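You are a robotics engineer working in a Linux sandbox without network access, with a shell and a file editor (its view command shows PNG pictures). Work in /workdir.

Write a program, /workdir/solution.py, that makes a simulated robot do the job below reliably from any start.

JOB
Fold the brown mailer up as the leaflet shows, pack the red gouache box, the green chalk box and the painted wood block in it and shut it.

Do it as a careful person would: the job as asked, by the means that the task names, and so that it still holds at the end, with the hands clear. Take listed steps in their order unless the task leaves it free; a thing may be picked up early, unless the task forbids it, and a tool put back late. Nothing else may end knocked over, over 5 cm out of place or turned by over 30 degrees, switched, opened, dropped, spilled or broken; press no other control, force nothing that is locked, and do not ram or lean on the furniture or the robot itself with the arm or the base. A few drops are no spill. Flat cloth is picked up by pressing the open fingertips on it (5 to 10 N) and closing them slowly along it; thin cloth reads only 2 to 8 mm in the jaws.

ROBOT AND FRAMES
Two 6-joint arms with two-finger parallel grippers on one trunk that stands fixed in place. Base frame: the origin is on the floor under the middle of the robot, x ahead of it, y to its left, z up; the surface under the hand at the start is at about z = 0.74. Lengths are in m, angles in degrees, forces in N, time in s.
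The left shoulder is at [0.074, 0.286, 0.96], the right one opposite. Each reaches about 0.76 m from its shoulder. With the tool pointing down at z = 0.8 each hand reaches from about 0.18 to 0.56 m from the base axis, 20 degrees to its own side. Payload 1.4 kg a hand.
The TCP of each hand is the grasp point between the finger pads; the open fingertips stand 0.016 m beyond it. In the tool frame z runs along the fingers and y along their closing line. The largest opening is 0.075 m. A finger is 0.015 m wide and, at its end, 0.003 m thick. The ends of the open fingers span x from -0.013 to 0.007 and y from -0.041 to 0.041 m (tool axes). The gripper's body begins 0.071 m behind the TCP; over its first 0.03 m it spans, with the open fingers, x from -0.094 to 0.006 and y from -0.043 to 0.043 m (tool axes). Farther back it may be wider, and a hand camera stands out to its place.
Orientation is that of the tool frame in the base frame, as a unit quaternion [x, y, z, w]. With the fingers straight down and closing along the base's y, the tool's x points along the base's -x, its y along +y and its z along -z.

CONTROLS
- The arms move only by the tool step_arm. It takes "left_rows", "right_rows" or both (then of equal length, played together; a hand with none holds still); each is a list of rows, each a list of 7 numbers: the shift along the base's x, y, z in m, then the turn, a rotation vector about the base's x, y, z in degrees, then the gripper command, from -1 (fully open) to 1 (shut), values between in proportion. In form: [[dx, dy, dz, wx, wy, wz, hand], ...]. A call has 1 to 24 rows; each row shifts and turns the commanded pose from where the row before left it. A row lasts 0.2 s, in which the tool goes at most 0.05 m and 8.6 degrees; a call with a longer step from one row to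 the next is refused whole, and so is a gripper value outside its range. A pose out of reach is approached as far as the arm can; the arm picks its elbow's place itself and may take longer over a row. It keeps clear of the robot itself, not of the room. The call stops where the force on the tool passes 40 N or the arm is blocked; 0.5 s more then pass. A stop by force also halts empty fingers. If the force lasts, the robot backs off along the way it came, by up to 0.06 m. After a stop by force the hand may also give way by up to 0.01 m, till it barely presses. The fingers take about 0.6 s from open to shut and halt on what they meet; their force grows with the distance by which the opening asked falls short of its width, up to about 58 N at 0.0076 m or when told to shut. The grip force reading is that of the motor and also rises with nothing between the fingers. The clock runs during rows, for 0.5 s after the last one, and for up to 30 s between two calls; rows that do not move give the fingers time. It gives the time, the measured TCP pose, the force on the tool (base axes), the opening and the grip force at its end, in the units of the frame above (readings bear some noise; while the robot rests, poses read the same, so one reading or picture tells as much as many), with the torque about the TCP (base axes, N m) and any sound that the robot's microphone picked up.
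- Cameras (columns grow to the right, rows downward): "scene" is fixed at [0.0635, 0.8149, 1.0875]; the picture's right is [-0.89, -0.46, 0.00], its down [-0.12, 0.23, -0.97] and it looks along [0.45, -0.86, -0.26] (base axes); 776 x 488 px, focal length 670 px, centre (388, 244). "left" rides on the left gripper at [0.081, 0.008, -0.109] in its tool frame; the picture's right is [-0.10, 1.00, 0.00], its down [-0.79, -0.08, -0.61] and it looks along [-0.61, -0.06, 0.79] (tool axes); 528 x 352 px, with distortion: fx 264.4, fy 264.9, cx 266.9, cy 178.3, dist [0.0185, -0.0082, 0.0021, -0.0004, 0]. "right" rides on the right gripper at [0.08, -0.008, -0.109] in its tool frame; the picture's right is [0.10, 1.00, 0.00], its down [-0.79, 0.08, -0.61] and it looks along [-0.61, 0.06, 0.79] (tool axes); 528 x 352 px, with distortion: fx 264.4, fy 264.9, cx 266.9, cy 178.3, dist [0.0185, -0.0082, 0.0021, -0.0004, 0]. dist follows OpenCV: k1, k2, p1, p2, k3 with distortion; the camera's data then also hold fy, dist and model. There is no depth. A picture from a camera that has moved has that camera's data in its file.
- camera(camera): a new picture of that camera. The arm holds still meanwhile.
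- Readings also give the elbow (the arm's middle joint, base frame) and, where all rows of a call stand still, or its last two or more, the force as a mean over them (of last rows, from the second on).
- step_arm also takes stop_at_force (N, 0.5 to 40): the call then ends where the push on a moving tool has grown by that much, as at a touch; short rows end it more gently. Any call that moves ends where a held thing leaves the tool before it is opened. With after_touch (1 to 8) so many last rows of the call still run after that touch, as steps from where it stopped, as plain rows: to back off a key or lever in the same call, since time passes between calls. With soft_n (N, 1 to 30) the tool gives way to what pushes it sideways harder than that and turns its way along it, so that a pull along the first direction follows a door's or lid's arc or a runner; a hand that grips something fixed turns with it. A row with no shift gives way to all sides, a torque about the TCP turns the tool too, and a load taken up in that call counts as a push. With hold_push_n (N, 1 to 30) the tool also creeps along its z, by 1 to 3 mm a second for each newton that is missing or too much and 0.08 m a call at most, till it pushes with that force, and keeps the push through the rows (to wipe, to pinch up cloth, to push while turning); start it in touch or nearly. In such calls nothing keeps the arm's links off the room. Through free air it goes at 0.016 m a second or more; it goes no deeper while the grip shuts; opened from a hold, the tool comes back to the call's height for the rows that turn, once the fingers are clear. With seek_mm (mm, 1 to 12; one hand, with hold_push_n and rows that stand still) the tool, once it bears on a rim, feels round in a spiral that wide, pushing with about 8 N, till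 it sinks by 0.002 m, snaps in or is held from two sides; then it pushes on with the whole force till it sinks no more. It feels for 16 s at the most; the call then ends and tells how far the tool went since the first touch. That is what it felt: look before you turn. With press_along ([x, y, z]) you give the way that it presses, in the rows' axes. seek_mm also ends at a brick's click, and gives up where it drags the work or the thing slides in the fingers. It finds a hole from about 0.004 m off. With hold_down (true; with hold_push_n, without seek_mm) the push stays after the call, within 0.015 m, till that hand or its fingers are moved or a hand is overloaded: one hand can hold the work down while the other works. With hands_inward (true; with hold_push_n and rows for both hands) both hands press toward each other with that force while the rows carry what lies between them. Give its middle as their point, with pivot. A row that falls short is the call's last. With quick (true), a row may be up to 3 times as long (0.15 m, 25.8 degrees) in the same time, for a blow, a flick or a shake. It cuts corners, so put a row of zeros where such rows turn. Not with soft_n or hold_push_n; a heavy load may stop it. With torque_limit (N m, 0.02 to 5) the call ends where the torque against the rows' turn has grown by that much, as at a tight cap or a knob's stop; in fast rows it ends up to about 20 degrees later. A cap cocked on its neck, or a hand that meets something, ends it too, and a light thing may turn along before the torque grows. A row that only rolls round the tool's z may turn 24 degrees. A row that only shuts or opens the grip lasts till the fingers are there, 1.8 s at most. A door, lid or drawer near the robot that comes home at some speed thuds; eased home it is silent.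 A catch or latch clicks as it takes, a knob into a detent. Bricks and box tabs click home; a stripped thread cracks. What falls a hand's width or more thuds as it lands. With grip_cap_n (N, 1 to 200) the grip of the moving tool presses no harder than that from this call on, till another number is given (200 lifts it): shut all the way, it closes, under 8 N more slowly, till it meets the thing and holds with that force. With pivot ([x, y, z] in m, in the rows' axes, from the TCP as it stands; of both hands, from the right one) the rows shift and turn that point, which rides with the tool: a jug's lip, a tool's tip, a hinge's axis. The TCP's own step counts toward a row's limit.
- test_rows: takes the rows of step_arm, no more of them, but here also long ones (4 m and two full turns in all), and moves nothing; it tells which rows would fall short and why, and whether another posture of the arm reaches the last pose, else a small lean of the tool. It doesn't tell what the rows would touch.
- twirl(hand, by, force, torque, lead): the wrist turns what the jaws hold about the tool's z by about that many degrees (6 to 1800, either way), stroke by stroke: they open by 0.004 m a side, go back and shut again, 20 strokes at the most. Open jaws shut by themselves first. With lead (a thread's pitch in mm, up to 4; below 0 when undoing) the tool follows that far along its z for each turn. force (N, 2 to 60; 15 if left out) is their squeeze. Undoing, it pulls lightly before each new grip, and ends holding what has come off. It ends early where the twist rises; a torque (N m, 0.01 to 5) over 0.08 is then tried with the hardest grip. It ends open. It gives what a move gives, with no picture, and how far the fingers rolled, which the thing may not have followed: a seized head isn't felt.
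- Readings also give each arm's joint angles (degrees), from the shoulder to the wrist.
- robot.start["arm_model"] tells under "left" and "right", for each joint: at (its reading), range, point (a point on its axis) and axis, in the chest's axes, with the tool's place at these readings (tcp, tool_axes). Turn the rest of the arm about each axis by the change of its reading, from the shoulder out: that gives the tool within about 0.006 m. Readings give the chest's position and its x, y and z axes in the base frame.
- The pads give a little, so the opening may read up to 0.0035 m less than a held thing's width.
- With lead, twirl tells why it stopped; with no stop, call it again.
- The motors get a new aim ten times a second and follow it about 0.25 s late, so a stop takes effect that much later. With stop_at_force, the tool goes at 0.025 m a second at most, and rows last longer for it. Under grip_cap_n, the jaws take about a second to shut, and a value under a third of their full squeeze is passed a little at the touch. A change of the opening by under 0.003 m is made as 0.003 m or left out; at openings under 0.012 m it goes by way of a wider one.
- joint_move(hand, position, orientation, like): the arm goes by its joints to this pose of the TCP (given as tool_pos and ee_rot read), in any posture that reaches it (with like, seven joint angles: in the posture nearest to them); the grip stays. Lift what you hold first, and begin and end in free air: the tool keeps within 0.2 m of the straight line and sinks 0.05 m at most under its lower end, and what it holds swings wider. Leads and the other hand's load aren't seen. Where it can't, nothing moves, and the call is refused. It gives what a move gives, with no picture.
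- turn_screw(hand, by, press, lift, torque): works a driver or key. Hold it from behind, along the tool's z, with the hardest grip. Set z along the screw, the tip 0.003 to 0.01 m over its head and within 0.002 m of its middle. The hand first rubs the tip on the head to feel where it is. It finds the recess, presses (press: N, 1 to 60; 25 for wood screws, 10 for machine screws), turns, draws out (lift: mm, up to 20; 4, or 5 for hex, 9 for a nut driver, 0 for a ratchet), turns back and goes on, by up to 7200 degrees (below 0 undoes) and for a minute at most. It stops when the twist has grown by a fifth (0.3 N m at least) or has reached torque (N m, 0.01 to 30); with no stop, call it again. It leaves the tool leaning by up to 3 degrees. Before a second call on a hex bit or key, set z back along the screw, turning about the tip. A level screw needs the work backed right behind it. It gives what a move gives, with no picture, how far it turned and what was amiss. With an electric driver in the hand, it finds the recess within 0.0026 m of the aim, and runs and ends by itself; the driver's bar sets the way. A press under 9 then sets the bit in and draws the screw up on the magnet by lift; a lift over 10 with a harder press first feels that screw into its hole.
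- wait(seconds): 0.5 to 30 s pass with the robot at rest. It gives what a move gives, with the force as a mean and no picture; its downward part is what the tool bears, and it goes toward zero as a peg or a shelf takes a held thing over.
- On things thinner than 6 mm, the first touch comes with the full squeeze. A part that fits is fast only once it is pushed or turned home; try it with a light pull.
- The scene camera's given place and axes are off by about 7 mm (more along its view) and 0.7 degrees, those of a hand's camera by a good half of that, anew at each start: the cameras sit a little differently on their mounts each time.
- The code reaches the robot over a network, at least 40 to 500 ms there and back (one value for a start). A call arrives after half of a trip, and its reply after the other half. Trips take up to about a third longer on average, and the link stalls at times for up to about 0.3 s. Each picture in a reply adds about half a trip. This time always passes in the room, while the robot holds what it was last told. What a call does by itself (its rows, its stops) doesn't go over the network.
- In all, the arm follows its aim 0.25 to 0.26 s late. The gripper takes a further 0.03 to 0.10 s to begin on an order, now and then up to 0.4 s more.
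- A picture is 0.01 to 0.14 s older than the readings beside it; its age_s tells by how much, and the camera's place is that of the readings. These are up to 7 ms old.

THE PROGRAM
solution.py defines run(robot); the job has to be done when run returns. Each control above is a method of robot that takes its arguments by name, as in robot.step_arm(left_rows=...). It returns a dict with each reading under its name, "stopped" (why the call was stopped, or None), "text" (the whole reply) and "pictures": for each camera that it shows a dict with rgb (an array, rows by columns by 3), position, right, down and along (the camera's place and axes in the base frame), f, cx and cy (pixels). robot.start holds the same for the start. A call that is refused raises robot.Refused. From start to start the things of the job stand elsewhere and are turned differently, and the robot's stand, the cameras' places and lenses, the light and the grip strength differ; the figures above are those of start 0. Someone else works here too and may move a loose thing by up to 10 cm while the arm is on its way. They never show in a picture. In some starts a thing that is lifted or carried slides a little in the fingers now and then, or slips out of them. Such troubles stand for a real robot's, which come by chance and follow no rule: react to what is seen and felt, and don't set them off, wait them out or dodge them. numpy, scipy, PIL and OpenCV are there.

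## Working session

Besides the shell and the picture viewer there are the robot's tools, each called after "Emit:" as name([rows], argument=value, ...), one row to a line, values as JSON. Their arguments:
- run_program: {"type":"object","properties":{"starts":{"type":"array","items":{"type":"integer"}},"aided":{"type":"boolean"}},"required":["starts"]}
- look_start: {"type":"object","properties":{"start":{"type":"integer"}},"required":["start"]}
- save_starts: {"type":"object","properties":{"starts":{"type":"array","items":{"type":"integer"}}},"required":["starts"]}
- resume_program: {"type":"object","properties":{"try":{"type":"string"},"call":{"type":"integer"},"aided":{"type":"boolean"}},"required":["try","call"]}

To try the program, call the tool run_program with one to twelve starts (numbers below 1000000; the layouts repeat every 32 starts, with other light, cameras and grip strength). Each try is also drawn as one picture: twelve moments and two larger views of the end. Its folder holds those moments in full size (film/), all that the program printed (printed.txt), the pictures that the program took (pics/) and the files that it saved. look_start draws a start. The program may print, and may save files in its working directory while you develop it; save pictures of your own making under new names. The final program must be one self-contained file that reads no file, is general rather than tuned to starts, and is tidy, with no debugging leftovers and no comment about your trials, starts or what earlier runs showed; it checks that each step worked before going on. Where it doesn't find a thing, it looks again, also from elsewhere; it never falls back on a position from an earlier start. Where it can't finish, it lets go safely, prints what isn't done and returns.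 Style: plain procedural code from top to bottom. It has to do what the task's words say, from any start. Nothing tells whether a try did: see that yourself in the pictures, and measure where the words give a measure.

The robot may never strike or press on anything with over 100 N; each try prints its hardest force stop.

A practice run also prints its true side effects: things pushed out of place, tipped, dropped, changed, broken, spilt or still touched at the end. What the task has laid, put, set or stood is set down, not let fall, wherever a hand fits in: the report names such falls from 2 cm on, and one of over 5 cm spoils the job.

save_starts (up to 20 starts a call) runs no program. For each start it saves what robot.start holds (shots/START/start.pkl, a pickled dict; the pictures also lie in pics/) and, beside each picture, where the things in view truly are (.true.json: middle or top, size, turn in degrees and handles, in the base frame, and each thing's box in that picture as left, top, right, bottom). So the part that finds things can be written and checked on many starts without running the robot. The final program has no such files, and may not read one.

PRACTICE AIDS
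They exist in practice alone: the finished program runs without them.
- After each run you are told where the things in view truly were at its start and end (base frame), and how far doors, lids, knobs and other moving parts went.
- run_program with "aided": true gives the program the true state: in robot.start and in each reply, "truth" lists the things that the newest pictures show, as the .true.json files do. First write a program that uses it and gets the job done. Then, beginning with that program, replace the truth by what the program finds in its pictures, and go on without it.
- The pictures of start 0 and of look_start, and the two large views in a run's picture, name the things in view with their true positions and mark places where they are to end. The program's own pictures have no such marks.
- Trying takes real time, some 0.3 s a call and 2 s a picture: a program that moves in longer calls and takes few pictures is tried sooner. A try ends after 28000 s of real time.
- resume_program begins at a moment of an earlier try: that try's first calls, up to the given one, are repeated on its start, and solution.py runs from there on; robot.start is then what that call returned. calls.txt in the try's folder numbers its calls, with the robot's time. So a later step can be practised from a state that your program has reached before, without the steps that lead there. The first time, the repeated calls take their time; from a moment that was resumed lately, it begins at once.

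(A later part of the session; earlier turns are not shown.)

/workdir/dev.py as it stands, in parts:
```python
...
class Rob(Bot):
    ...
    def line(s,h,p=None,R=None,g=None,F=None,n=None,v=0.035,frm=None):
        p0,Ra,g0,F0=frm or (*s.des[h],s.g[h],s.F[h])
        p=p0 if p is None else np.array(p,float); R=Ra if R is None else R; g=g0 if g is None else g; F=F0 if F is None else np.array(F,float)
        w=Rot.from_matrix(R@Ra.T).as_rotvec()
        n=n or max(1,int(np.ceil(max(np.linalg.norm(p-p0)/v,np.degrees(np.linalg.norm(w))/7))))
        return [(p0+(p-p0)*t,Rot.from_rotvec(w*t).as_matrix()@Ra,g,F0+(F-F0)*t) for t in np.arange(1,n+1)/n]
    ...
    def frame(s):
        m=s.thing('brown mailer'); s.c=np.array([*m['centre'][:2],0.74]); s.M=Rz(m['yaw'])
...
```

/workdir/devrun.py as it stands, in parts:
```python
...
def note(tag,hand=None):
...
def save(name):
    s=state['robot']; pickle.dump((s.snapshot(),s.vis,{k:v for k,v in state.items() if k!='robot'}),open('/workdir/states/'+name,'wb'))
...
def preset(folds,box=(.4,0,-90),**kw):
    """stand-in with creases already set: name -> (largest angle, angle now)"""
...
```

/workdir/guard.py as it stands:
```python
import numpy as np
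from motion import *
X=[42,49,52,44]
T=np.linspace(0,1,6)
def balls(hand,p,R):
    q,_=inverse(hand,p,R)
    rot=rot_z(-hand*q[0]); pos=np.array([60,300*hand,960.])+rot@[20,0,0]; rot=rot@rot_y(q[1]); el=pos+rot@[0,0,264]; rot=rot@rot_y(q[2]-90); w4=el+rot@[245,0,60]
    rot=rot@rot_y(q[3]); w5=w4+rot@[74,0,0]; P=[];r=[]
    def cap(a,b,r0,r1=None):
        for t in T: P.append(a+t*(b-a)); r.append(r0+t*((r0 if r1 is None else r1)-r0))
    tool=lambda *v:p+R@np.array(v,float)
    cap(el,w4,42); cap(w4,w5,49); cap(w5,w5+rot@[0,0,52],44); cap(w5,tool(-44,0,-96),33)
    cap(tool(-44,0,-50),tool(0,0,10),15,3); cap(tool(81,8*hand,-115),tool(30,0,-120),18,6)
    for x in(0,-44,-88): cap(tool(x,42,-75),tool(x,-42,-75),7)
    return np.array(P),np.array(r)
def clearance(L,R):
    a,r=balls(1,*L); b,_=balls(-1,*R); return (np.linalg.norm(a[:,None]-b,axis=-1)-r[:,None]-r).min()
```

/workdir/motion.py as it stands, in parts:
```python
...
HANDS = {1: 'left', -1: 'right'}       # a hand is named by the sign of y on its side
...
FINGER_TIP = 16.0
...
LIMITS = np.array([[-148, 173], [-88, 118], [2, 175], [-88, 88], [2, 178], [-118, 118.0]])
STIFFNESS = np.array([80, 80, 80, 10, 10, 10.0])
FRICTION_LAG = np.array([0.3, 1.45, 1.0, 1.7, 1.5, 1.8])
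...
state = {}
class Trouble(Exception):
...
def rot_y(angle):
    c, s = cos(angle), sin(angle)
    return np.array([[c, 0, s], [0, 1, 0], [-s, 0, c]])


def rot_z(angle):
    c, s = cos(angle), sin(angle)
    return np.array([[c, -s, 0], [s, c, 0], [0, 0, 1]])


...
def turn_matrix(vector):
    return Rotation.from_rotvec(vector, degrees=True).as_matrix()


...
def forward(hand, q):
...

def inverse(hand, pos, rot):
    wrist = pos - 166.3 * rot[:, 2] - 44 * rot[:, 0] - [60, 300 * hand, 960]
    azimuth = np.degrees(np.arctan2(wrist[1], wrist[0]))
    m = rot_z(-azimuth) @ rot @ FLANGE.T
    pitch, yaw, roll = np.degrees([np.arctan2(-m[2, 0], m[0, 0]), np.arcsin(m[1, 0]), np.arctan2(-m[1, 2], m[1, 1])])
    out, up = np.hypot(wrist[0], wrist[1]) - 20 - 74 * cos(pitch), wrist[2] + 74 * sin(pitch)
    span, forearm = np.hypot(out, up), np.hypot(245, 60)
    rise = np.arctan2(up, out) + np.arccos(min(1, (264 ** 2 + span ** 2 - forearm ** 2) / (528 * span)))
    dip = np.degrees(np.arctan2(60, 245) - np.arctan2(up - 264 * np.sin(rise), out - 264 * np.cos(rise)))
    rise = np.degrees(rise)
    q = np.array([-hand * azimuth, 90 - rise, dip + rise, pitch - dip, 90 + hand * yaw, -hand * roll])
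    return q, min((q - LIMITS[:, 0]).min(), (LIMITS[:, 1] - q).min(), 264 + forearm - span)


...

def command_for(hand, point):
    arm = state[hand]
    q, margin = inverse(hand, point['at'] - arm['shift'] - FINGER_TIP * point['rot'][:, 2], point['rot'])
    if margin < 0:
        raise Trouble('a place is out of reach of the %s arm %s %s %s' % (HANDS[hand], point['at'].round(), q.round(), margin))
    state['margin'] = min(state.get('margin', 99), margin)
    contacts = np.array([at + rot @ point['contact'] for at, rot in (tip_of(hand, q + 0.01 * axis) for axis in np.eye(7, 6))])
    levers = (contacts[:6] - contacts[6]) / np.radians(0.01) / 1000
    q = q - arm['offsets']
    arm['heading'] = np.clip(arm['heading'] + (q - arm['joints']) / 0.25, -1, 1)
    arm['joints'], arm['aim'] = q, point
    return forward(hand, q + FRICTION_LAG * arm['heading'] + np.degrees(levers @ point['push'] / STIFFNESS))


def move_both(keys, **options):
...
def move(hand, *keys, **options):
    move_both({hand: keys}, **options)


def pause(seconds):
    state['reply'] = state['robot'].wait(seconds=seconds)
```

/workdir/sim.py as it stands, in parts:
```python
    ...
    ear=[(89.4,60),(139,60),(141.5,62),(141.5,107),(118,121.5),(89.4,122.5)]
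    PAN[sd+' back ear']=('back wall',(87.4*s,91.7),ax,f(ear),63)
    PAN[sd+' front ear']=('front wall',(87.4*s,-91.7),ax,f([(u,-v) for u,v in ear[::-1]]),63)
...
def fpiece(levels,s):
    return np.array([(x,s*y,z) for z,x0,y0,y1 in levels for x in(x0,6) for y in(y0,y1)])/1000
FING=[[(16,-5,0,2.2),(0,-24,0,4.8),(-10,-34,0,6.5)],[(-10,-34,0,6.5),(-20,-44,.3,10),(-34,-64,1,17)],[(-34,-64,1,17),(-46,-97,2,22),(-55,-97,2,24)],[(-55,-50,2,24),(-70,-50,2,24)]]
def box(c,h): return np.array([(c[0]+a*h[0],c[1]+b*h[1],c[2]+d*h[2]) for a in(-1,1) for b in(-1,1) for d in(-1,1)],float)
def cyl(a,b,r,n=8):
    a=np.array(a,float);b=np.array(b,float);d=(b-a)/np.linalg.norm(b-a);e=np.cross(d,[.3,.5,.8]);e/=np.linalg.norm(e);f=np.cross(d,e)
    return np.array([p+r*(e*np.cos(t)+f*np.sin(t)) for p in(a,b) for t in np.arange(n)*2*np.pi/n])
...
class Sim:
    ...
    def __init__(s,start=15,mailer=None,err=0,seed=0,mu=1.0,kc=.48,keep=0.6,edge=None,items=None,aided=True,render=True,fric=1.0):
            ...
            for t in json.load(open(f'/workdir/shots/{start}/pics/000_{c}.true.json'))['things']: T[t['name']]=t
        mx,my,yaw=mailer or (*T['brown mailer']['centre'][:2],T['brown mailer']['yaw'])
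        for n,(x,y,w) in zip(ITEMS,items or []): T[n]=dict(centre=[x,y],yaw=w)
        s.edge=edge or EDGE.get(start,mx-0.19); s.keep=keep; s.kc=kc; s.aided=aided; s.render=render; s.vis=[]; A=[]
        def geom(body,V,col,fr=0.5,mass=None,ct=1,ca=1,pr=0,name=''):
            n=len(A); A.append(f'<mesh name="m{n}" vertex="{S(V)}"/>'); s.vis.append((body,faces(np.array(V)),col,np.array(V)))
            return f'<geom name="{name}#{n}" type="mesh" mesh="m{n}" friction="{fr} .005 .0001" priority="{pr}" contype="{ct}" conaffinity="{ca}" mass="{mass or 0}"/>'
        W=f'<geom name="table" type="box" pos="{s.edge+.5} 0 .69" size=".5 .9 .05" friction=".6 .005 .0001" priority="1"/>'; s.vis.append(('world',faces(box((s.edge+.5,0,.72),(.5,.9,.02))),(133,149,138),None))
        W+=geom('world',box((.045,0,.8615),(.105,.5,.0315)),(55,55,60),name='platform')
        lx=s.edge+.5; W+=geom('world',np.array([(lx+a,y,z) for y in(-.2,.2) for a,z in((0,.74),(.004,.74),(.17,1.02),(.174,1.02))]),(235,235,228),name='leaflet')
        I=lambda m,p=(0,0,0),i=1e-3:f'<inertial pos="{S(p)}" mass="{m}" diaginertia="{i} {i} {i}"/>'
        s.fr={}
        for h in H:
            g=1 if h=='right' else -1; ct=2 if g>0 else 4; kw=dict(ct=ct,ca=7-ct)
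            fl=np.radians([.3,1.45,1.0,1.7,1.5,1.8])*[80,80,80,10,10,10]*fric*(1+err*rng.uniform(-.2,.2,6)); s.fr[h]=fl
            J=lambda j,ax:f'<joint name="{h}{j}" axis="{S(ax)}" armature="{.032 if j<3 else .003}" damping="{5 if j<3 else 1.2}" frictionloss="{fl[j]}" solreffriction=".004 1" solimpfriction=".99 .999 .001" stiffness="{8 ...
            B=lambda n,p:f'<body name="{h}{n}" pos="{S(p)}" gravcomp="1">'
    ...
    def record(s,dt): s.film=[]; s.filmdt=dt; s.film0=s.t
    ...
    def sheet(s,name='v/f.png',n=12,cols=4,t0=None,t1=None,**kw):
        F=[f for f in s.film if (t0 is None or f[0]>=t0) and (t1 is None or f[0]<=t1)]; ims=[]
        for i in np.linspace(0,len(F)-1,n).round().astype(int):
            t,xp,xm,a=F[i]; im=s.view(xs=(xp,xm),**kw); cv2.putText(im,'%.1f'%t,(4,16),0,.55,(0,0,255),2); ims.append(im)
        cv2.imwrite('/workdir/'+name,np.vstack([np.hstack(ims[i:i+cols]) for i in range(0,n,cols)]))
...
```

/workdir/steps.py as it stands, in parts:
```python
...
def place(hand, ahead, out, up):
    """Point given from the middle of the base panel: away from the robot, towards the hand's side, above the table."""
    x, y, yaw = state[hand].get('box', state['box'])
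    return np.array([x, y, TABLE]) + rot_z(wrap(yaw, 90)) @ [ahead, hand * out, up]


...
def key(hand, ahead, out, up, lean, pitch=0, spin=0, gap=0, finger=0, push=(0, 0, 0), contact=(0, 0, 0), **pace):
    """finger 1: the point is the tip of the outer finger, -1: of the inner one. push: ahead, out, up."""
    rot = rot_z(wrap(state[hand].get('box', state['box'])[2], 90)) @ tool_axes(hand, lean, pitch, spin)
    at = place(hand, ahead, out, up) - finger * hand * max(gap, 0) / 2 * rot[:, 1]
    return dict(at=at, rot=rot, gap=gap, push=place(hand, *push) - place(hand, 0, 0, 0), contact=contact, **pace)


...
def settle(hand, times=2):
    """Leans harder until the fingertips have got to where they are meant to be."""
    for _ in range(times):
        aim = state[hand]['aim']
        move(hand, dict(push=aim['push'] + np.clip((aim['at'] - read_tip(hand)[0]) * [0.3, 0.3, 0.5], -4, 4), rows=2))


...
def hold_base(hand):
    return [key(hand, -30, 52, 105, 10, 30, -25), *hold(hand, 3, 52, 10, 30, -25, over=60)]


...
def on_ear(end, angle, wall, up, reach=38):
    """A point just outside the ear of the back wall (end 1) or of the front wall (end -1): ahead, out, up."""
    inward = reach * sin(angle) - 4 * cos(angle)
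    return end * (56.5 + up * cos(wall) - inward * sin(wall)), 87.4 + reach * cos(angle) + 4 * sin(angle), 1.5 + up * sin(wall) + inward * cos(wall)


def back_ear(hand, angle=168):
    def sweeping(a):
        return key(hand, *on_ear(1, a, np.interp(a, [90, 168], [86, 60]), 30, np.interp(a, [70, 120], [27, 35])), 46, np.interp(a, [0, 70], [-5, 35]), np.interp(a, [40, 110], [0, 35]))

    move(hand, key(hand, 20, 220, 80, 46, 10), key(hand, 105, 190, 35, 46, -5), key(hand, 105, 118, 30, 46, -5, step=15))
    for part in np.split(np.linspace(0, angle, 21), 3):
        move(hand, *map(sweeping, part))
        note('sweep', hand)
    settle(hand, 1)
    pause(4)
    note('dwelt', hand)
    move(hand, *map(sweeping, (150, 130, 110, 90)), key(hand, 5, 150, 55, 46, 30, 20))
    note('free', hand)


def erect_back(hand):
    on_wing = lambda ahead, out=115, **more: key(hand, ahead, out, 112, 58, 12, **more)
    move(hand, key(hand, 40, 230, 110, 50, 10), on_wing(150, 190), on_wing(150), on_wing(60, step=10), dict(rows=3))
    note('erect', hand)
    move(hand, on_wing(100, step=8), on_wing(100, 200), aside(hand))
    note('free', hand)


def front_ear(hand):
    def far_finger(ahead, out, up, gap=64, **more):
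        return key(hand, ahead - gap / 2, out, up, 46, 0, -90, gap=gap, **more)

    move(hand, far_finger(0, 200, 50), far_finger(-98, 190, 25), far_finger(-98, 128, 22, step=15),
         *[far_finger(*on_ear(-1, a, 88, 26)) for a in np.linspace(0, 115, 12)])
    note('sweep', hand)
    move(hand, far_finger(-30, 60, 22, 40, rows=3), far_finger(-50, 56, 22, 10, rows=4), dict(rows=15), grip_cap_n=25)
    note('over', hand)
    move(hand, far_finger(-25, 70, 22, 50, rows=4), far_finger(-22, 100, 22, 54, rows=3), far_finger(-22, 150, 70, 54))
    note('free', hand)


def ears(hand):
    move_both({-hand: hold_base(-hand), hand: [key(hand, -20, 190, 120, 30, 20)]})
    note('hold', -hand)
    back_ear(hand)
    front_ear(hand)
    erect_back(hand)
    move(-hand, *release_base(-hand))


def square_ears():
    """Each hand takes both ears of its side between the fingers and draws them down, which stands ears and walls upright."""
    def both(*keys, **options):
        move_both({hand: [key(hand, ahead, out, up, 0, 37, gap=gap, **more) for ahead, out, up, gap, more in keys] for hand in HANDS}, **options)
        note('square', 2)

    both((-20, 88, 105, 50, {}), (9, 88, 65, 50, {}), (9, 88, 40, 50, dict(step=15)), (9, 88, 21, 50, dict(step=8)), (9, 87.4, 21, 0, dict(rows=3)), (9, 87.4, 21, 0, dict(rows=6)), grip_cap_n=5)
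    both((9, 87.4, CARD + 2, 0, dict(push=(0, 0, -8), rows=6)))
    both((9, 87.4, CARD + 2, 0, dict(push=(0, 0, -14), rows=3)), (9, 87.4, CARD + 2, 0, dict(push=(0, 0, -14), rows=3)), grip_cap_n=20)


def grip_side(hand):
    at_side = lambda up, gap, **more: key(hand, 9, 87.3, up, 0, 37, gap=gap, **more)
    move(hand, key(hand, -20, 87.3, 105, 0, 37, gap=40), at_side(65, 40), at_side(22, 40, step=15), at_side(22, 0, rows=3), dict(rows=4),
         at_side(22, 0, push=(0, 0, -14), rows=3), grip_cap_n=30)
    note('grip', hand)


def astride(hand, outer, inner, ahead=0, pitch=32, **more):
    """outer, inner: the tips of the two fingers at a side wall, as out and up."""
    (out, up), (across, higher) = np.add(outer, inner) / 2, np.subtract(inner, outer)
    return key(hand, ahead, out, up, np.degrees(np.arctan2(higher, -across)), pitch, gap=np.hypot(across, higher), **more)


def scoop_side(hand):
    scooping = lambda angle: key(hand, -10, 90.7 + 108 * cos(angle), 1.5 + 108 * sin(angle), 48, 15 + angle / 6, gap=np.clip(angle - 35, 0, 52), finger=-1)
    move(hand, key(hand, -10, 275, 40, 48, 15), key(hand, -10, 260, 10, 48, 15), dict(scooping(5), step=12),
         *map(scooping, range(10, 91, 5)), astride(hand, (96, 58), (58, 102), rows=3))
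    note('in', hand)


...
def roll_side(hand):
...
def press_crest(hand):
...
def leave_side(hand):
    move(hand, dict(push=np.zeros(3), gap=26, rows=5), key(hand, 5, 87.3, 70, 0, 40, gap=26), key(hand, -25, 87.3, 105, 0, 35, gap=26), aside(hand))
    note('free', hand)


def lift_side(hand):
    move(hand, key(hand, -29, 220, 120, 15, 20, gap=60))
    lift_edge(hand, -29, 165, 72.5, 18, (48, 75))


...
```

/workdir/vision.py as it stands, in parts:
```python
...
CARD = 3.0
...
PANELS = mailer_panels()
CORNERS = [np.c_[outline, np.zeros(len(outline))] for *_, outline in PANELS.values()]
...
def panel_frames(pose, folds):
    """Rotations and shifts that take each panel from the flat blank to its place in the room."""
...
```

View /workdir/v/f3.png

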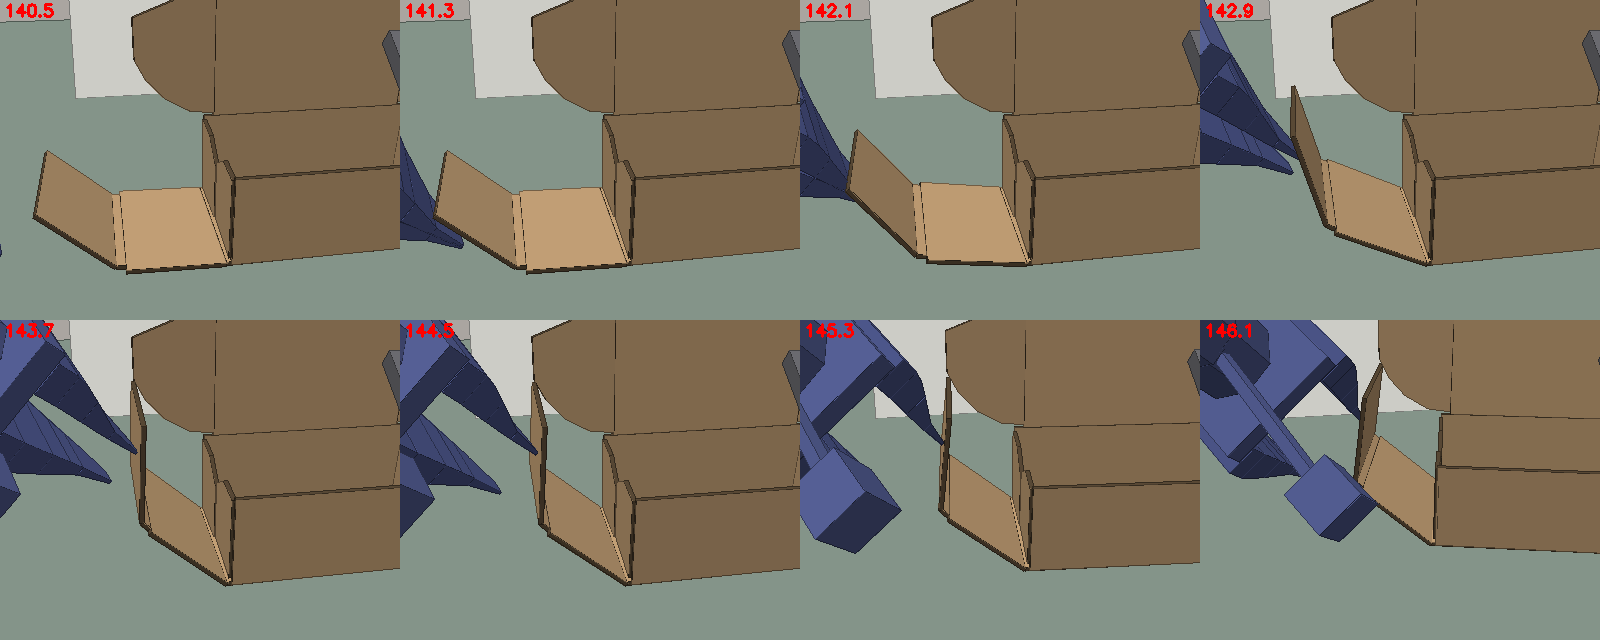

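```bash
cd /workdir && cat > t4.py <<'EOF'
from devrun import *
import mujoco
s=preset({'front wall':(138,79),'back wall':(140,80),'tuck flap':(30,8)}); SHOW[0]=1
hand=1
move_both({-hand: hold_base(-hand), hand: [key(hand, -20, 190, 120, 30, 20)]}); back_ear(hand); save('be'); s.record(.2); t1=s.t
def far_finger(ahead, out, up, gap=64, **more):
    return key(hand, ahead - gap / 2, out, up, 46, 0, -90, gap=gap, **more)
move(hand, far_finger(0, 200, 50), far_finger(-98, 190, 25), far_finger(-98, 128, 22, step=15)); t1=s.t
def cons():
    f6=np.zeros(6); b=s.d.body('base'); 
    for k in range(s.d.ncon):
        c=s.d.contact[k]; a,bb=s.gname[c.geom1],s.gname[c.geom2]
        if 'left front ear' in(a,bb):
            mujoco.mj_contactForce(s.m,s.d,k,f6); print('      ',a,'|',bb,(1000*(c.pos-b.xpos)).round(),c.frame[:3].round(2),f6[:3].round(1))
for a in np.linspace(0,115,12)[:9]:
    move(hand,far_finger(*on_ear(-1,a,88,26))); note('%d'%a,1); cons()
s.sheet(name="v/f3.png",az=150,el=20,dist=.3,at=(.38,.1,.78),n=8,t0=t1,t1=s.t)
EOF
time python3 t4.py 2>&1 | cut -c1-200 | tail -50
```

```text
  3   3 preset F=79 B=80 T=9  {} <>
  6  12 sweep  l e(1,2,0) w0 F(0,1,0) g0 B=86 lbe=53  {lf-1|lbe 1 lf1|lbe 1} <>
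  7  14 sweep  l e(1,4,-4) w1 F(0,2,-1) g0 B=84 lbe=106  {lf1|lbe 2} <>
  8  16 sweep  l e(2,2,0) w1 F(0,1,1) g0 B=58 lbe=166  {lf1|lbe 1 lf-1|lbe 1} <>
 10  21 dwelt  l e(-1,-1,-1) w0 F(-1,1,0) g0 lbe=164 box(2,1,0)  {lf1|lbe 1 lf-1|lbe 1} <>
 11  23 free   l e(2,3,2) w1 F(0,0,0) g0 B=60 lbe=103  {} <>
 14  30 0      l e(0,0,0) w0 F(0,0,0) g64 F=87 lfe=5  {lf1|lfe 1} <>
       left finger1.0 | left front ear [-58. 119.  65.] [ 0.97 -0.19 -0.12] [ 0.2 -0.  -0.2]
 15  31 10     l e(-2,0,0) w0 F(0,0,1) g64 F=92  {} <>
       left finger1.0 | left front ear [-52. 119.  65.] [ 0.98 -0.17 -0.12] [ 0.5 -0.  -0.5]
 16  32 20     l e(-3,0,0) w1 F(0,1,0) g64 F=94 lfe=12  {lf1|lfe 2 rf1|F 2} <>
       left finger1.0 | left front ear [-47. 117.  65.] [ 0.97 -0.22 -0.12] [ 0.7 -0.5 -0.4]
 17  33 31     l e(-4,0,0) w1 F(-1,0,1) g64 lfe=24 box(3,2,0)  {lf1|lfe 2 rf1|F 2} <>
       left finger1.0 | left front ear [-41. 115.  64.] [ 0.91 -0.41 -0.11] [ 1.1  0.3 -1. ]
 18  34 41     l e(-4,1,0) w1 F(0,1,1) g64 lfe=37  {lf1|lfe 2 rf1|F 2} <>
       left finger1.0 | left front ear [-35. 112.  64.] [ 0.79 -0.61 -0.1 ] [ 1.  -0.6  0.8]
 19  34 52     l e(-4,0,0) w1 F(0,1,1) g64 lfe=53  {lf1|lfe 2} <>
 20  35 62     l e(-6,6,0) w2 F(-2,5,6) g64  {lf1|lfe 7} <lfe|lO 8>
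       left finger1.0 | left front ear [-28. 107.  63.] [ 0.55 -0.83 -0.07] [ 5.5 -4.4  0.4]
       left front ear | left outer wall [-13. 116.   1.] [-0. -0. -1.] [ 6.3 -1.6  2. ]
 21  36 73     l e(-8,12,-1) w3 F(-7,8,5) g64  {lf1|lfe 12} <lfe|lO 14>
       left finger1.0 | left front ear [-26. 108.  62.] [ 0.54 -0.84 -0.09] [11.2 -7.6  0.7]
       left front ear | left outer wall [-12. 117.   1.] [-0. -0. -1.] [12.6 -3.9  4.6]
 22  37 83     l e(-9,19,-1) w5 F(-7,13,12) g64 box(4,2,-1)  {lf1|lfe 18 rf1|F 3} <lfe|lO 18>
       left finger1.0 | left front ear [-25. 109.  62.] [ 0.53 -0.84 -0.11] [ 15.8 -10.9   1.1]
       left front ear | left outer wall [-12. 117.   1.] [ 0. -0. -1.] [14.5 -7.5  4.4]
real	0m14.922s
user	0m14.795s
sys	0m0.161s
```

View /workdir/v/f3.png

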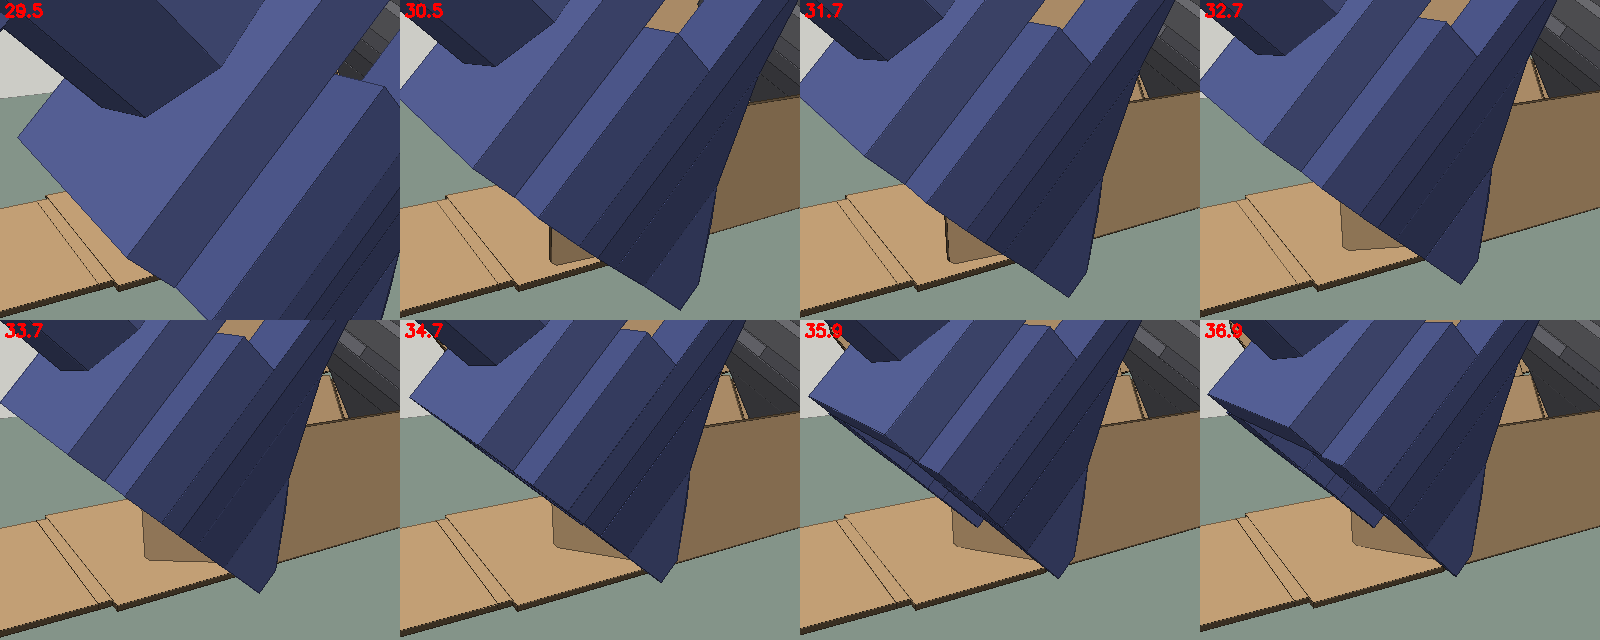

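```bash
cd /workdir && cat > clr.py <<'EOF'
"""offline clearance of the hand to mailer panels"""
import numpy as np
from steps import *
from sim import FING,fpiece,box,cyl
from scipy.spatial import ConvexHull
def surf(V,n=150,rng=np.random.default_rng(0)):
    h=ConvexHull(V); P=[V]
    for s in h.simplices:
        for a,b in((0,1),(1,2),(2,0)):
            L=np.linalg.norm(V[s[a]]-V[s[b]]); t=np.linspace(0,1,int(L/3)+2)[:,None]; P.append(V[s[a]]*(1-t)+V[s[b]]*t)
        A=np.linalg.norm(np.cross(V[s[1]]-V[s[0]],V[s[2]]-V[s[0]]))/2; P.append(rng.dirichlet([1,1,1],int(A/25))@V[s])
    return np.vstack(P)
FP={k:np.vstack([surf(1000*fpiece(L,k)) for L in FING]) for k in(1,-1)}
BODY=np.vstack([surf(1000*v) for v in(box((-.044,0,-.078),(.05,.043,.007)),cyl((-.044,0,-.085),(-.044,0,-.128),.029),box((-.083,0,-.097),(.01,.012,.013)),cyl((-.02,0,-.122),(.08,0,-.122),.007,4),box((.089,0,-.12),(.014,.022,.014)))])
MOT=np.vstack([surf(cyl((0,0,30),(0,0,95),31)),surf(cyl((-25,0,0),(40,0,0),29)),surf(cyl((-74,-35,0),(-74,35,0),32))])
def hand_points(hand,k,skip=14):
    R=k['rot']; tcp=k['at']-16*R[:,2]; P=[FP[s]+[0,s*max(k['gap'],0)/2,0] for s in(1,-1)]; P=np.vstack([p[p[:,2]<16-skip] for p in P]+[BODY])@R.T+tcp
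    q,m=inverse(hand,tcp,R); Rw=rot_z(-hand*q[0])@rot_y(q[1]+q[2]-90+q[3]); w=tcp-166.3*R[:,2]-44*R[:,0]
    return np.vstack([P,MOT@Rw.T+w]),m
from matplotlib.path import Path as _P
def panel_dist(P,pose,folds,names=None):
    Rs,Ss=panel_frames(pose,folds); out={}
    for (n,_),C,R,S in zip(PANELS.items(),CORNERS,Rs,Ss):
        if names and n not in names: continue
        L=(P-S)@R; C=C[:,:2]; A=C; B=np.roll(C,-1,0); d=B-A; t=np.clip(((L[:,None,:2]-A)*d).sum(2)/(d*d).sum(1),0,1)
        e=np.linalg.norm(L[:,None,:2]-A-t[...,None]*d,axis=2).min(1); e[_P(C).contains_points(L[:,:2])]=0
        out[n]=np.hypot(e,L[:,2]).min()-1.5
    return out
def report(hand,k,folds,skip=14,lim=15,pose=None):
    P,m=hand_points(hand,k,skip); D=panel_dist(P,state['box'] if pose is None else pose,folds); D['table']=P[:,2].min()-TABLE
    D['platform']=np.linalg.norm(np.maximum(0,np.abs(P-[45,0,861])-[105,500,32]),axis=1).min(); D['joint']=m*2
    return {n:round(v) for n,v in D.items() if v<lim}
def setup(box=(400,0,-90)):
    state.update({'box':np.array(box,float),1:{},-1:{}})
EOF
python3 -c "import matplotlib; print(matplotlib.__version__)"; cat > t5.py <<'EOF'
from clr import *
setup()
for a in range(0,169,14):
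    w=np.interp(a,[90,168],[86,60]); F={'front':80,'back':w+(6 if a<90 else 0),('back ear',-1):a}
    k=key(1,*on_ear(1,a,w,30,np.interp(a,[70,120],[27,35])),46,np.interp(a,[0,70],[-5,35]),np.interp(a,[40,110],[0,35]))
    F['back']=w; r1=report(1,k,F,25,30); F['back']=92; r2=report(1,k,F,25,20)
    print(a,r1,{n:v for n,v in r2.items() if 'wing' in n} if a<110 else '')
EOF
python3 t5.py
```

```text
Traceback (most recent call last):
  File "<string>", line 1, in <module>
    import matplotlib; print(matplotlib.__version__)
    ^^^^^^^^^^^^^^^^^
ModuleNotFoundError: No module named 'matplotlib'
Traceback (most recent call last):
  File "/workdir/t5.py", line 1, in <module>
    from clr import *
  File "/workdir/clr.py", line 20, in <module>
    from matplotlib.path import Path as _P
ModuleNotFoundError: No module named 'matplotlib'
```

```bash
cd /workdir && python3 - <<'EOF'
s=open('clr.py').read()
s=s.replace("from matplotlib.path import Path as _P\n","").replace("e[_P(C).contains_points(L[:,:2])]=0","cr=d[:,0]*(L[:,None,1]-A[:,1])-d[:,1]*(L[:,None,0]-A[:,0]); x=A[:,0]+(L[:,None,1]-A[:,1])/np.where(d[:,1]==0,1e-9,d[:,1])*d[:,0]; e[(((A[:,1]>L[:,None,1])!=(B[:,1]>L[:,None,1]))&(L[:,None,0]<x)).sum(1)%2==1]=0")
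open('clr.py','w').write(s)
EOF
python3 t5.py
```

```text
0 {('back ear', -1): -1, ('wing', -1): 4} {('wing', -1): 12}
14 {('back ear', -1): -1, ('wing', -1): 4} {('wing', -1): 4}
28 {('back ear', -1): -1, ('wing', -1): 6} {('wing', -1): 4}
42 {('back ear', -1): -1, ('wing', -1): 9} {('wing', -1): 5}
56 {('back ear', -1): 1, ('wing', -1): 18} {('wing', -1): 12}
70 {('back ear', -1): 4, ('wing', -1): 28} {}
84 {('back ear', -1): 9} {}
98 {('front ear', -1): 22, ('back ear', -1): 14} {}
112 {('front ear', -1): 16, ('back ear', -1): 18} 
126 {('front ear', -1): 19, ('back ear', -1): 22} 
140 {'back': 23, ('front ear', -1): 26, ('back ear', -1): 24, ('wing', -1): 28} 
154 {'front': 26, 'back': 16, 'lid': 28, ('front ear', -1): 29, ('back ear', -1): 17, ('wing', -1): 22} 
168 {'front': 20, 'back': 9, 'lid': 23, ('front ear', -1): 24, ('back ear', -1): 10, ('wing', -1): 18} 
```

```bash
cd /workdir && cat > t5.py <<'EOF'
from clr import *
import itertools
def score(hand,a,lean,pitch,spin,end=1,up=30):
    w=np.interp(a,[90,168],[86,60]); s=-hand; wall='back' if end==1 else 'front'; ear=(wall+' ear',s)
    k=key(hand,*on_ear(end,a,w,up,np.interp(a,[70,120],[30,35])),lean,pitch,spin); P,m=hand_points(hand,k,25); P=P[::3]
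    if m<0: return m-50,{}
    F={'front':80,'back':80,ear:a}; F[wall]=w
    if end==-1: F['back ear',s]=95
    D=panel_dist(P,state['box'],F,[ear,('wing',s),'lid','back','front',('back ear',s),('front ear',s)]); D[ear]=2*D[ear]
    D['table']=P[:,2].min()-TABLE-3; D['joint']=2*m
    return min(D.values()),{n:round(v) for n,v in D.items() if v<min(D.values())+3}
for a in (0,20,40,60,80):
    setup((400,0,-90)); R=[]
    for lean,pitch,spin in itertools.product((40,48,56,64,72),(-35,-25,-15,-5,5,15),(-50,-25,0,20,40)):
        R.append((*score(1,a,lean,pitch,spin),lean,pitch,spin))
    R.sort(key=lambda r:-r[0]); print(a); [print('   %.0f'%r[0],r[2:],r[1]) for r in R[:5]]
EOF
time python3 t5.py
```

```text
0
   4 (64, -15, 0) {('back ear', -1): 4, 'joint': 7}
   4 (56, -15, 0) {('back ear', -1): 4}
   4 (48, -15, 0) {('back ear', -1): 4}
   3 (40, -15, 0) {('back ear', -1): 3}
   2 (56, -15, 20) {('back ear', -1): 2, 'table': 4}
20
   17 (56, -15, 0) {('back ear', -1): 17}
   17 (64, -15, -25) {('back ear', -1): 17}
   16 (64, -15, 0) {('back ear', -1): 19, 'table': 16, 'joint': 18}
   15 (56, -15, -25) {('back ear', -1): 15}
   14 (48, -15, 20) {('back ear', -1): 17, 'table': 14}
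40
   24 (64, -5, 0) {('back ear', -1): 24, 'table': 25}
   22 (64, -15, -25) {('wing', -1): 22}
   22 (64, -5, -25) {('back ear', -1): 23, ('wing', -1): 22}
   17 (64, -15, 0) {'table': 17}
   17 (56, -5, 0) {('wing', -1): 17}
60
   26 (64, 5, 0) {('wing', -1): 26}
   23 (64, 15, 0) {('back ear', -1): 23}
   22 (64, -5, 0) {('wing', -1): 22}
   20 (56, 15, 20) {('back ear', -1): 20}
   20 (56, 5, 20) {('wing', -1): 20, 'table': 22}
80
   24 (64, 15, 0) {('wing', -1): 24}
   23 (56, 15, 20) {('wing', -1): 23}
   21 (48, 15, 40) {('wing', -1): 21, 'table': 22}
   18 (64, 5, 0) {('wing', -1): 18}
   16 (72, 5, 0) {'table': 16}
real	0m20.222s
user	0m18.934s
sys	0m1.101s
```

```bash
cd /workdir && cat > t6.py <<'EOF'
exec(open('t5.py').read().split('for a in (0')[0])
for box in((400,0,-90),(415,25,-86),(385,-25,-94)):
  setup(box)
  for h in(1,-1):
    print(box,h,' '.join('%d:%d%s'%(a,*(lambda r:(r[0],'' if r[0]>11 else str(list(r[1]))))(score(h,a,np.interp(a,[70,130],[62,46]),np.interp(a,[20,120],[-13,35]),np.interp(a,[60,130],[0,35])))) for a in range(0,169,14)))
setup()
for a in (0,20,40,60,80):
    R=[]
    for lean,pitch,spin in itertools.product((40,46,52),(0,10,20,30,40),(-90,)):
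        R.append((*score(1,a,lean,pitch,spin,-1,26),lean,pitch,spin))
    R.sort(key=lambda r:-r[0]); print(a); [print('   %.0f'%r[0],r[2:],r[1]) for r in R[:4]]
EOF
time python3 t6.py
```

```text
(400, 0, -90) 1 0:2[('back ear', -1)] 14:12 28:18 42:22 56:23 70:24 84:22 98:24 112:27 126:19 140:23 154:16 168:9['back']
(400, 0, -90) -1 0:2[('back ear', 1)] 14:12 28:18 42:22 56:24 70:24 84:22 98:24 112:26 126:19 140:23 154:16 168:9['back']
(415, 25, -86) 1 0:2[('back ear', -1)] 14:12 28:18 42:22 56:23 70:24 84:22 98:24 112:27 126:19 140:23 154:16 168:9['back']
(415, 25, -86) -1 0:-65[] 14:-57[] 28:18 42:22 56:24 70:24 84:22 98:24 112:26 126:19 140:23 154:16 168:9['back']
(385, -25, -94) 1 0:2[('back ear', -1)] 14:12 28:18 42:22 56:23 70:24 84:22 98:24 112:27 126:19 140:23 154:16 168:9['back']
(385, -25, -94) -1 0:2[('back ear', 1)] 14:12 28:18 42:22 56:24 70:24 84:22 98:24 112:26 126:19 140:23 154:16 168:9['back']
0
   18 (40, 40, -90) {'front': 21, 'table': 19, 'joint': 18}
   14 (46, 30, -90) {('front ear', -1): 14, 'table': 16}
   14 (40, 30, -90) {('front ear', -1): 14}
   6 (52, 20, -90) {('front ear', -1): 6}
20
   15 (40, 40, -90) {'front': 15, ('front ear', -1): 15}
   12 (46, 30, -90) {('front ear', -1): 12}
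   8 (40, 30, -90) {('front ear', -1): 8}
   8 (52, 20, -90) {('front ear', -1): 8, 'table': 10}
40
   9 (52, 20, -90) {('front ear', -1): 9, 'table': 10}
   8 (46, 30, -90) {('front ear', -1): 8}
   7 (46, 40, -90) {'table': 7}
   6 (40, 40, -90) {'front': 7, ('front ear', -1): 6}
60
   9 (52, 20, -90) {('front ear', -1): 9, 'table': 11}
   8 (52, 10, -90) {('front ear', -1): 8}
   6 (52, 0, -90) {('front ear', -1): 6}
   3 (52, 30, -90) {'table': 3}
80
   8 (52, 0, -90) {('front ear', -1): 8}
   7 (52, 10, -90) {('front ear', -1): 7}
   4 (52, 20, -90) {('front ear', -1): 4}
   2 (46, 0, -90) {('front ear', -1): 2}
real	0m6.237s
user	0m5.799s
sys	0m0.439s
```

```bash
cd /workdir && cat > t6.py <<'EOF'
exec(open('t5.py').read().split('for a in (0')[0])
setup((390,0,-90))
for a in (0,20,40,60,80):
    R=[]
    for lean,pitch,spin in itertools.product((30,40,48,56),(10,20,30,40),(-150,-130,-110,-90,-60)):
        R.append((*score(1,a,lean,pitch,spin,-1,30),lean,pitch,spin))
    R.sort(key=lambda r:-r[0]); print(a); [print('   %.0f'%r[0],r[2:],r[1]) for r in R[:4]]
EOF
time python3 t6.py
```

```text
0
   22 (30, 40, -110) {'front': 22, ('front ear', -1): 23, 'joint': 22}
   18 (30, 40, -130) {'joint': 18}
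   16 (30, 40, -90) {'front': 16}
   15 (48, 30, -90) {('front ear', -1): 15, 'table': 15, 'joint': 17}
20
   21 (48, 20, -110) {'front': 21, ('front ear', -1): 21}
   21 (30, 40, -130) {'front': 21, 'joint': 22}
   20 (30, 30, -150) {('front ear', -1): 20, 'joint': 22}
   20 (30, 30, -130) {'front': 20, ('front ear', -1): 21}
40
   24 (56, 10, -130) {'front': 25, ('front ear', -1): 26, 'table': 24}
   24 (48, 20, -150) {'front': 24, 'joint': 24}
   22 (56, 20, -130) {'front': 22, 'joint': 24}
   21 (40, 20, -150) {'front': 21, ('front ear', -1): 24, 'joint': 23}
60
   19 (56, 10, -130) {'front': 19}
   18 (56, 20, -150) {'front': 18}
   14 (56, 20, -130) {'front': 14}
   14 (48, 20, -150) {'front': 14}
80
   12 (48, 10, -60) {('front ear', -1): 12}
   12 (56, 10, -110) {'front': 12, 'table': 13}
   12 (48, 20, -60) {('front ear', -1): 12}
   12 (48, 30, -60) {('front ear', -1): 12}
real	0m10.335s
user	0m9.838s
sys	0m0.615s
```

```bash
cd /workdir && python3 - <<'EOF'
s=open('steps.py').read()
a=s.index('def back_ear('); b=s.index('def erect_back(')
s=s[:a]+'''def back_ear(hand):
    def sweeping(a):
        tip = on_ear(1, a, np.interp(a, [90, 168], [86, 60]), 30, np.interp(a, [70, 120], [30, 35]))
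        return key(hand, *tip, np.interp(a, [70, 130], [62, 46]), np.interp(a, [20, 120], [-13, 35]), np.interp(a, [60, 130], [0, 35]))

    move(hand, key(hand, 20, 220, 80, 50, 10), key(hand, 95, 190, 35, 62, -10), key(hand, 95, 121, 30, 62, -10, step=15))
    for part in np.split(np.linspace(0, 168, 21), 3):
        move(hand, *map(sweeping, part))
        note('sweep', hand)
    settle(hand, 1)
    pause(3)
    note('dwelt', hand)
    move(hand, *map(sweeping, (150, 130, 110, 90)), key(hand, 5, 150, 55, 50, 25, 10))
    note('free', hand)


'''+s[b:]
a=s.index('def front_ear('); b=s.index('def ears(')
s=s[:a]+'''def front_ear(hand):
    def far_finger(ahead, out, up, gap, pitch=0, spin=-90, **more):
        return key(hand, ahead, out, up, 47, pitch, spin, gap, finger=1, **more)

    sweeping = lambda a: far_finger(*on_ear(-1, a, 88, 28), np.interp(a, [65, 95], [0, 64]), np.interp(a, [20, 85], [25, 0]), np.interp(a, [55, 85], [-112, -90]))
    move(hand, far_finger(0, 200, 70, 0, 10), far_finger(-90, 190, 32, 0, 25, -112), far_finger(-90, 128, 28, 0, 25, -112, step=15), *map(sweeping, np.linspace(0, 60, 7)))
    note('sweep', hand)
    move(hand, *map(sweeping, np.linspace(70, 115, 6)))
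    note('sweep', hand)
    move(hand, far_finger(-30, 60, 22, 40, rows=3), far_finger(-50, 56, 22, 10, rows=4), dict(rows=12), grip_cap_n=25)
    note('over', hand)
    move(hand, far_finger(-25, 70, 22, 50, rows=4), far_finger(-22, 100, 22, 54, rows=3), far_finger(-22, 150, 70, 54))
    note('free', hand)


'''+s[b:]
a=s.index('def square_ears('); b=s.index('def grip_side(')
s=s[:a]+'''def at_side(hand, up, gap, **more):
    return key(hand, 9, 87.4, up, 0, 37, gap=gap, **more)


def square_ears():
    """Each hand takes both ears of its side between the fingers, which leaves them in line."""
    move_both({hand: [key(hand, -20, 87.4, 105, 0, 37, gap=50), at_side(hand, 65, 50), at_side(hand, 21, 50, step=12), at_side(hand, 21, 0, rows=3), dict(rows=6)] for hand in HANDS}, grip_cap_n=5)
    note('square', 2)


def hold_astride(hand):
    move(hand, dict(gap=22, rows=3), at_side(hand, CARD, 22, step=3), at_side(hand, CARD, 22, push=(0, 0, -15), rows=3))
    note('hold', hand)


def draw_ears_down(hand):
    """Stands the front and back walls upright."""
    move(hand, at_side(hand, CARD + 2, 22, rows=2), at_side(hand, 21, 22, rows=3), at_side(hand, 21, 0, rows=3), dict(rows=5), grip_cap_n=5)
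    note('pinch', hand)
    move(hand, at_side(hand, CARD + 2, 0, push=(0, 0, -8), rows=6))
    move(hand, at_side(hand, CARD + 2, 0, push=(0, 0, -14), rows=3), dict(rows=2), grip_cap_n=20)
    note('stroke', hand)


'''+s[b:]
a=s.index('def grip_side('); b=s.index('def astride(')
s=s[:a]+'''def grip_side(hand):
    move(hand, key(hand, -20, 87.3, 105, 0, 37, gap=40), at_side(hand, 65, 40), at_side(hand, 22, 40, step=15), at_side(hand, 22, 0, rows=3), dict(rows=4),
         at_side(hand, 22, 0, push=(0, 0, -14), rows=3), grip_cap_n=30)
    note('grip', hand)


'''+s[b:]
open('steps.py','w').write(s)
s=open('motion.py').read()
s=s.replace('''    q, margin = inverse(hand, point['at'] - arm['shift'] - FINGER_TIP * point['rot'][:, 2], point['rot'])
    if margin < 0:
        raise Trouble('a place is out of reach of the %s arm %s %s %s' % (HANDS[hand], point['at'].round(), q.round(), margin))
    state['margin'] = min(state.get('margin', 99), margin)
''','''    q = joints_for(hand, point['at'] - arm['shift'], point['rot'], arm['offsets'])
''')
s=s.replace('''def command_for(''','''def joints_for(hand, at, rot, offsets):
    """Joint angles that put the fingertips at a place. Where a joint's range ends, the tool is tilted a little towards the shoulder."""
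    sideways = np.cross(at - [60, 300 * hand, 0], [0, 0, 1])
    for tilt in range(16):
        tilted = turn_matrix(tilt * sideways / np.linalg.norm(sideways)) @ rot
        q, margin = inverse(hand, at - FINGER_TIP * tilted[:, 2], tilted)
        if margin > 0:
            state['margin'] = min(state.get('margin', 99), margin - tilt)
            return q
    raise Trouble('a place is out of reach of the %s arm %s %s %s' % (HANDS[hand], at.round(), q.round(), margin))


def command_for(''')
s=s.replace("joints_for(hand, at, rot, offsets)","joints_for(hand, at, rot)").replace(", point['rot'], arm['offsets'])",", point['rot'])")
open('motion.py','w').write(s)
EOF
cat > t3.py <<'EOF'
from devrun import *
import sys
w=int(sys.argv[1]); SHOW[0]=1.5
s=preset({'front wall':(w*1.72,w),'back wall':(w*1.72,w),'tuck flap':(30,8)},box=(.39,0,-90)); s.record(.5); t0=s.t
try:
    ears(1); ears(-1); save('ears%d'%w); square_ears(); hold_astride(-1); leave_side(1); lift_side(1); scoop_side(1); save('in'); roll_side(1); draw_ears_down(-1); press_crest(1); leave_side(1)
    grip_side(1); leave_side(-1)
    lift_side(-1); scoop_side(-1); roll_side(-1); press_crest(-1); leave_side(-1); leave_side(1); save('box')
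except Trouble as e: print(e)
EOF
(python3 t3.py 86 > /tmp/o86 2>&1 &) ; time python3 t3.py 79 2>&1 | cut -c1-200 | head -56; sleep 3; cut -c1-200 /tmp/o86 | head -26
```

```text
  3   3 preset F=79 B=79 T=9  {} <>
  4   7 hold   r e(0,1,3) w0 F(-4,2,28) g0  {rf1|base 16 rf-1|base 16} <>
a move was cut short: time: 9.5
left hand out of reach, approached as far as the arm can: row 8 [ -4.7494  84.9076  34.131   88.0046  28.6968 -30.3678]
  3   3 preset F=86 B=86 T=9  {} <>
  4   7 hold   r e(0,1,3) w0 F(-7,3,32) g0  {rf1|base 16 rf-1|base 16} <>
a move was cut short: time: 9.5
left hand out of reach, approached as far as the arm can: row 8 [ -4.7494  84.9076  34.131   88.0046  28.6968 -30.3678]
real	0m5.493s
user	0m5.102s
sys	0m0.184s
```

```bash
cd /workdir && python3 - <<'EOF'
s=open('motion.py').read()
s=s.replace("""    return q, min((q - LIMITS[:, 0]).min(), (LIMITS[:, 1] - q).min(), 264 + forearm - span)
""","""    return q, min(room_in_joints(q), 264 + forearm - span)
""").replace('''def inverse(''','''def room_in_joints(q):
    return min((q - LIMITS[:, 0]).min(), (LIMITS[:, 1] - q).min())


def inverse(''')
s=s.replace("""        if margin > 0:
""","""        margin = min(margin, room_in_joints(q - state[hand]['offsets']) - 2)
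        if margin > 0:
""")
s=s.replace("""    return forward(hand, q + FRICTION_LAG * arm['heading'] + np.degrees(levers @ point['push'] / STIFFNESS))""",
"""    lead = FRICTION_LAG * arm['heading'] + np.degrees(levers @ point['push'] / STIFFNESS)
    return forward(hand, np.clip(q + lead, *(LIMITS + [0.3, -0.3]).T))""")
open('motion.py','w').write(s)
EOF
(python3 t3.py 86 > /tmp/o86 2>&1 &) ; time python3 t3.py 79 2>&1 | cut -c1-200 | head -56; sleep 3; cut -c1-200 /tmp/o86 | head -26
```

```text
  3   3 preset F=79 B=79 T=9  {} <>
  4   7 hold   r e(0,1,3) w0 F(-4,2,28) g0  {rf1|base 16 rf-1|base 16} <>
  6  12 sweep  l e(0,2,1) w0 F(0,0,0) g0 B=87 lbe=52 margin-4  {} <>
  7  14 sweep  l e(-2,0,0) w0 F(-1,0,1) g0 B=80 lbe=109  {} <>
  8  16 sweep  l e(1,-1,2) w0 F(0,0,1) g0 B=55 lbe=162  {} <>
 10  20 dwelt  l e(-3,1,-5) w1 F(0,0,2) g0 box(2,1,0)  {} <>
 11  23 free   l e(2,2,2) w0 F(0,0,0) g0 B=57 lbe=100  {} <>
a place is out of reach of the left arm [300. 190. 772.] [   4.   66.  181. -121.   47.  -78.] -35.22059481929327
  3   3 preset F=86 B=86 T=9  {} <>
  4   7 hold   r e(0,1,3) w0 F(-7,3,32) g0  {rf1|base 16 rf-1|base 16} <>
  6  12 sweep  l e(0,2,1) w0 F(0,1,0) g0 lbe=51 margin-4  {} <>
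  7  14 sweep  l e(-3,0,-1) w1 F(0,0,0) g0 B=82 lbe=109  {} <>
  8  16 sweep  l e(1,0,2) w0 F(0,0,1) g0 B=60 lbe=167 box(1,1,0)  {} <>
 10  20 dwelt  l e(-3,1,-6) w2 F(0,0,1) g0  {} <>
 11  23 free   l e(2,2,2) w0 F(0,0,0) g0 B=62 lbe=103  {} <>
a place is out of reach of the left arm [300. 190. 772.] [   4.   66.  181. -121.   47.  -78.] -35.22061338088801
real	0m10.023s
user	0m9.683s
sys	0m0.119s
```

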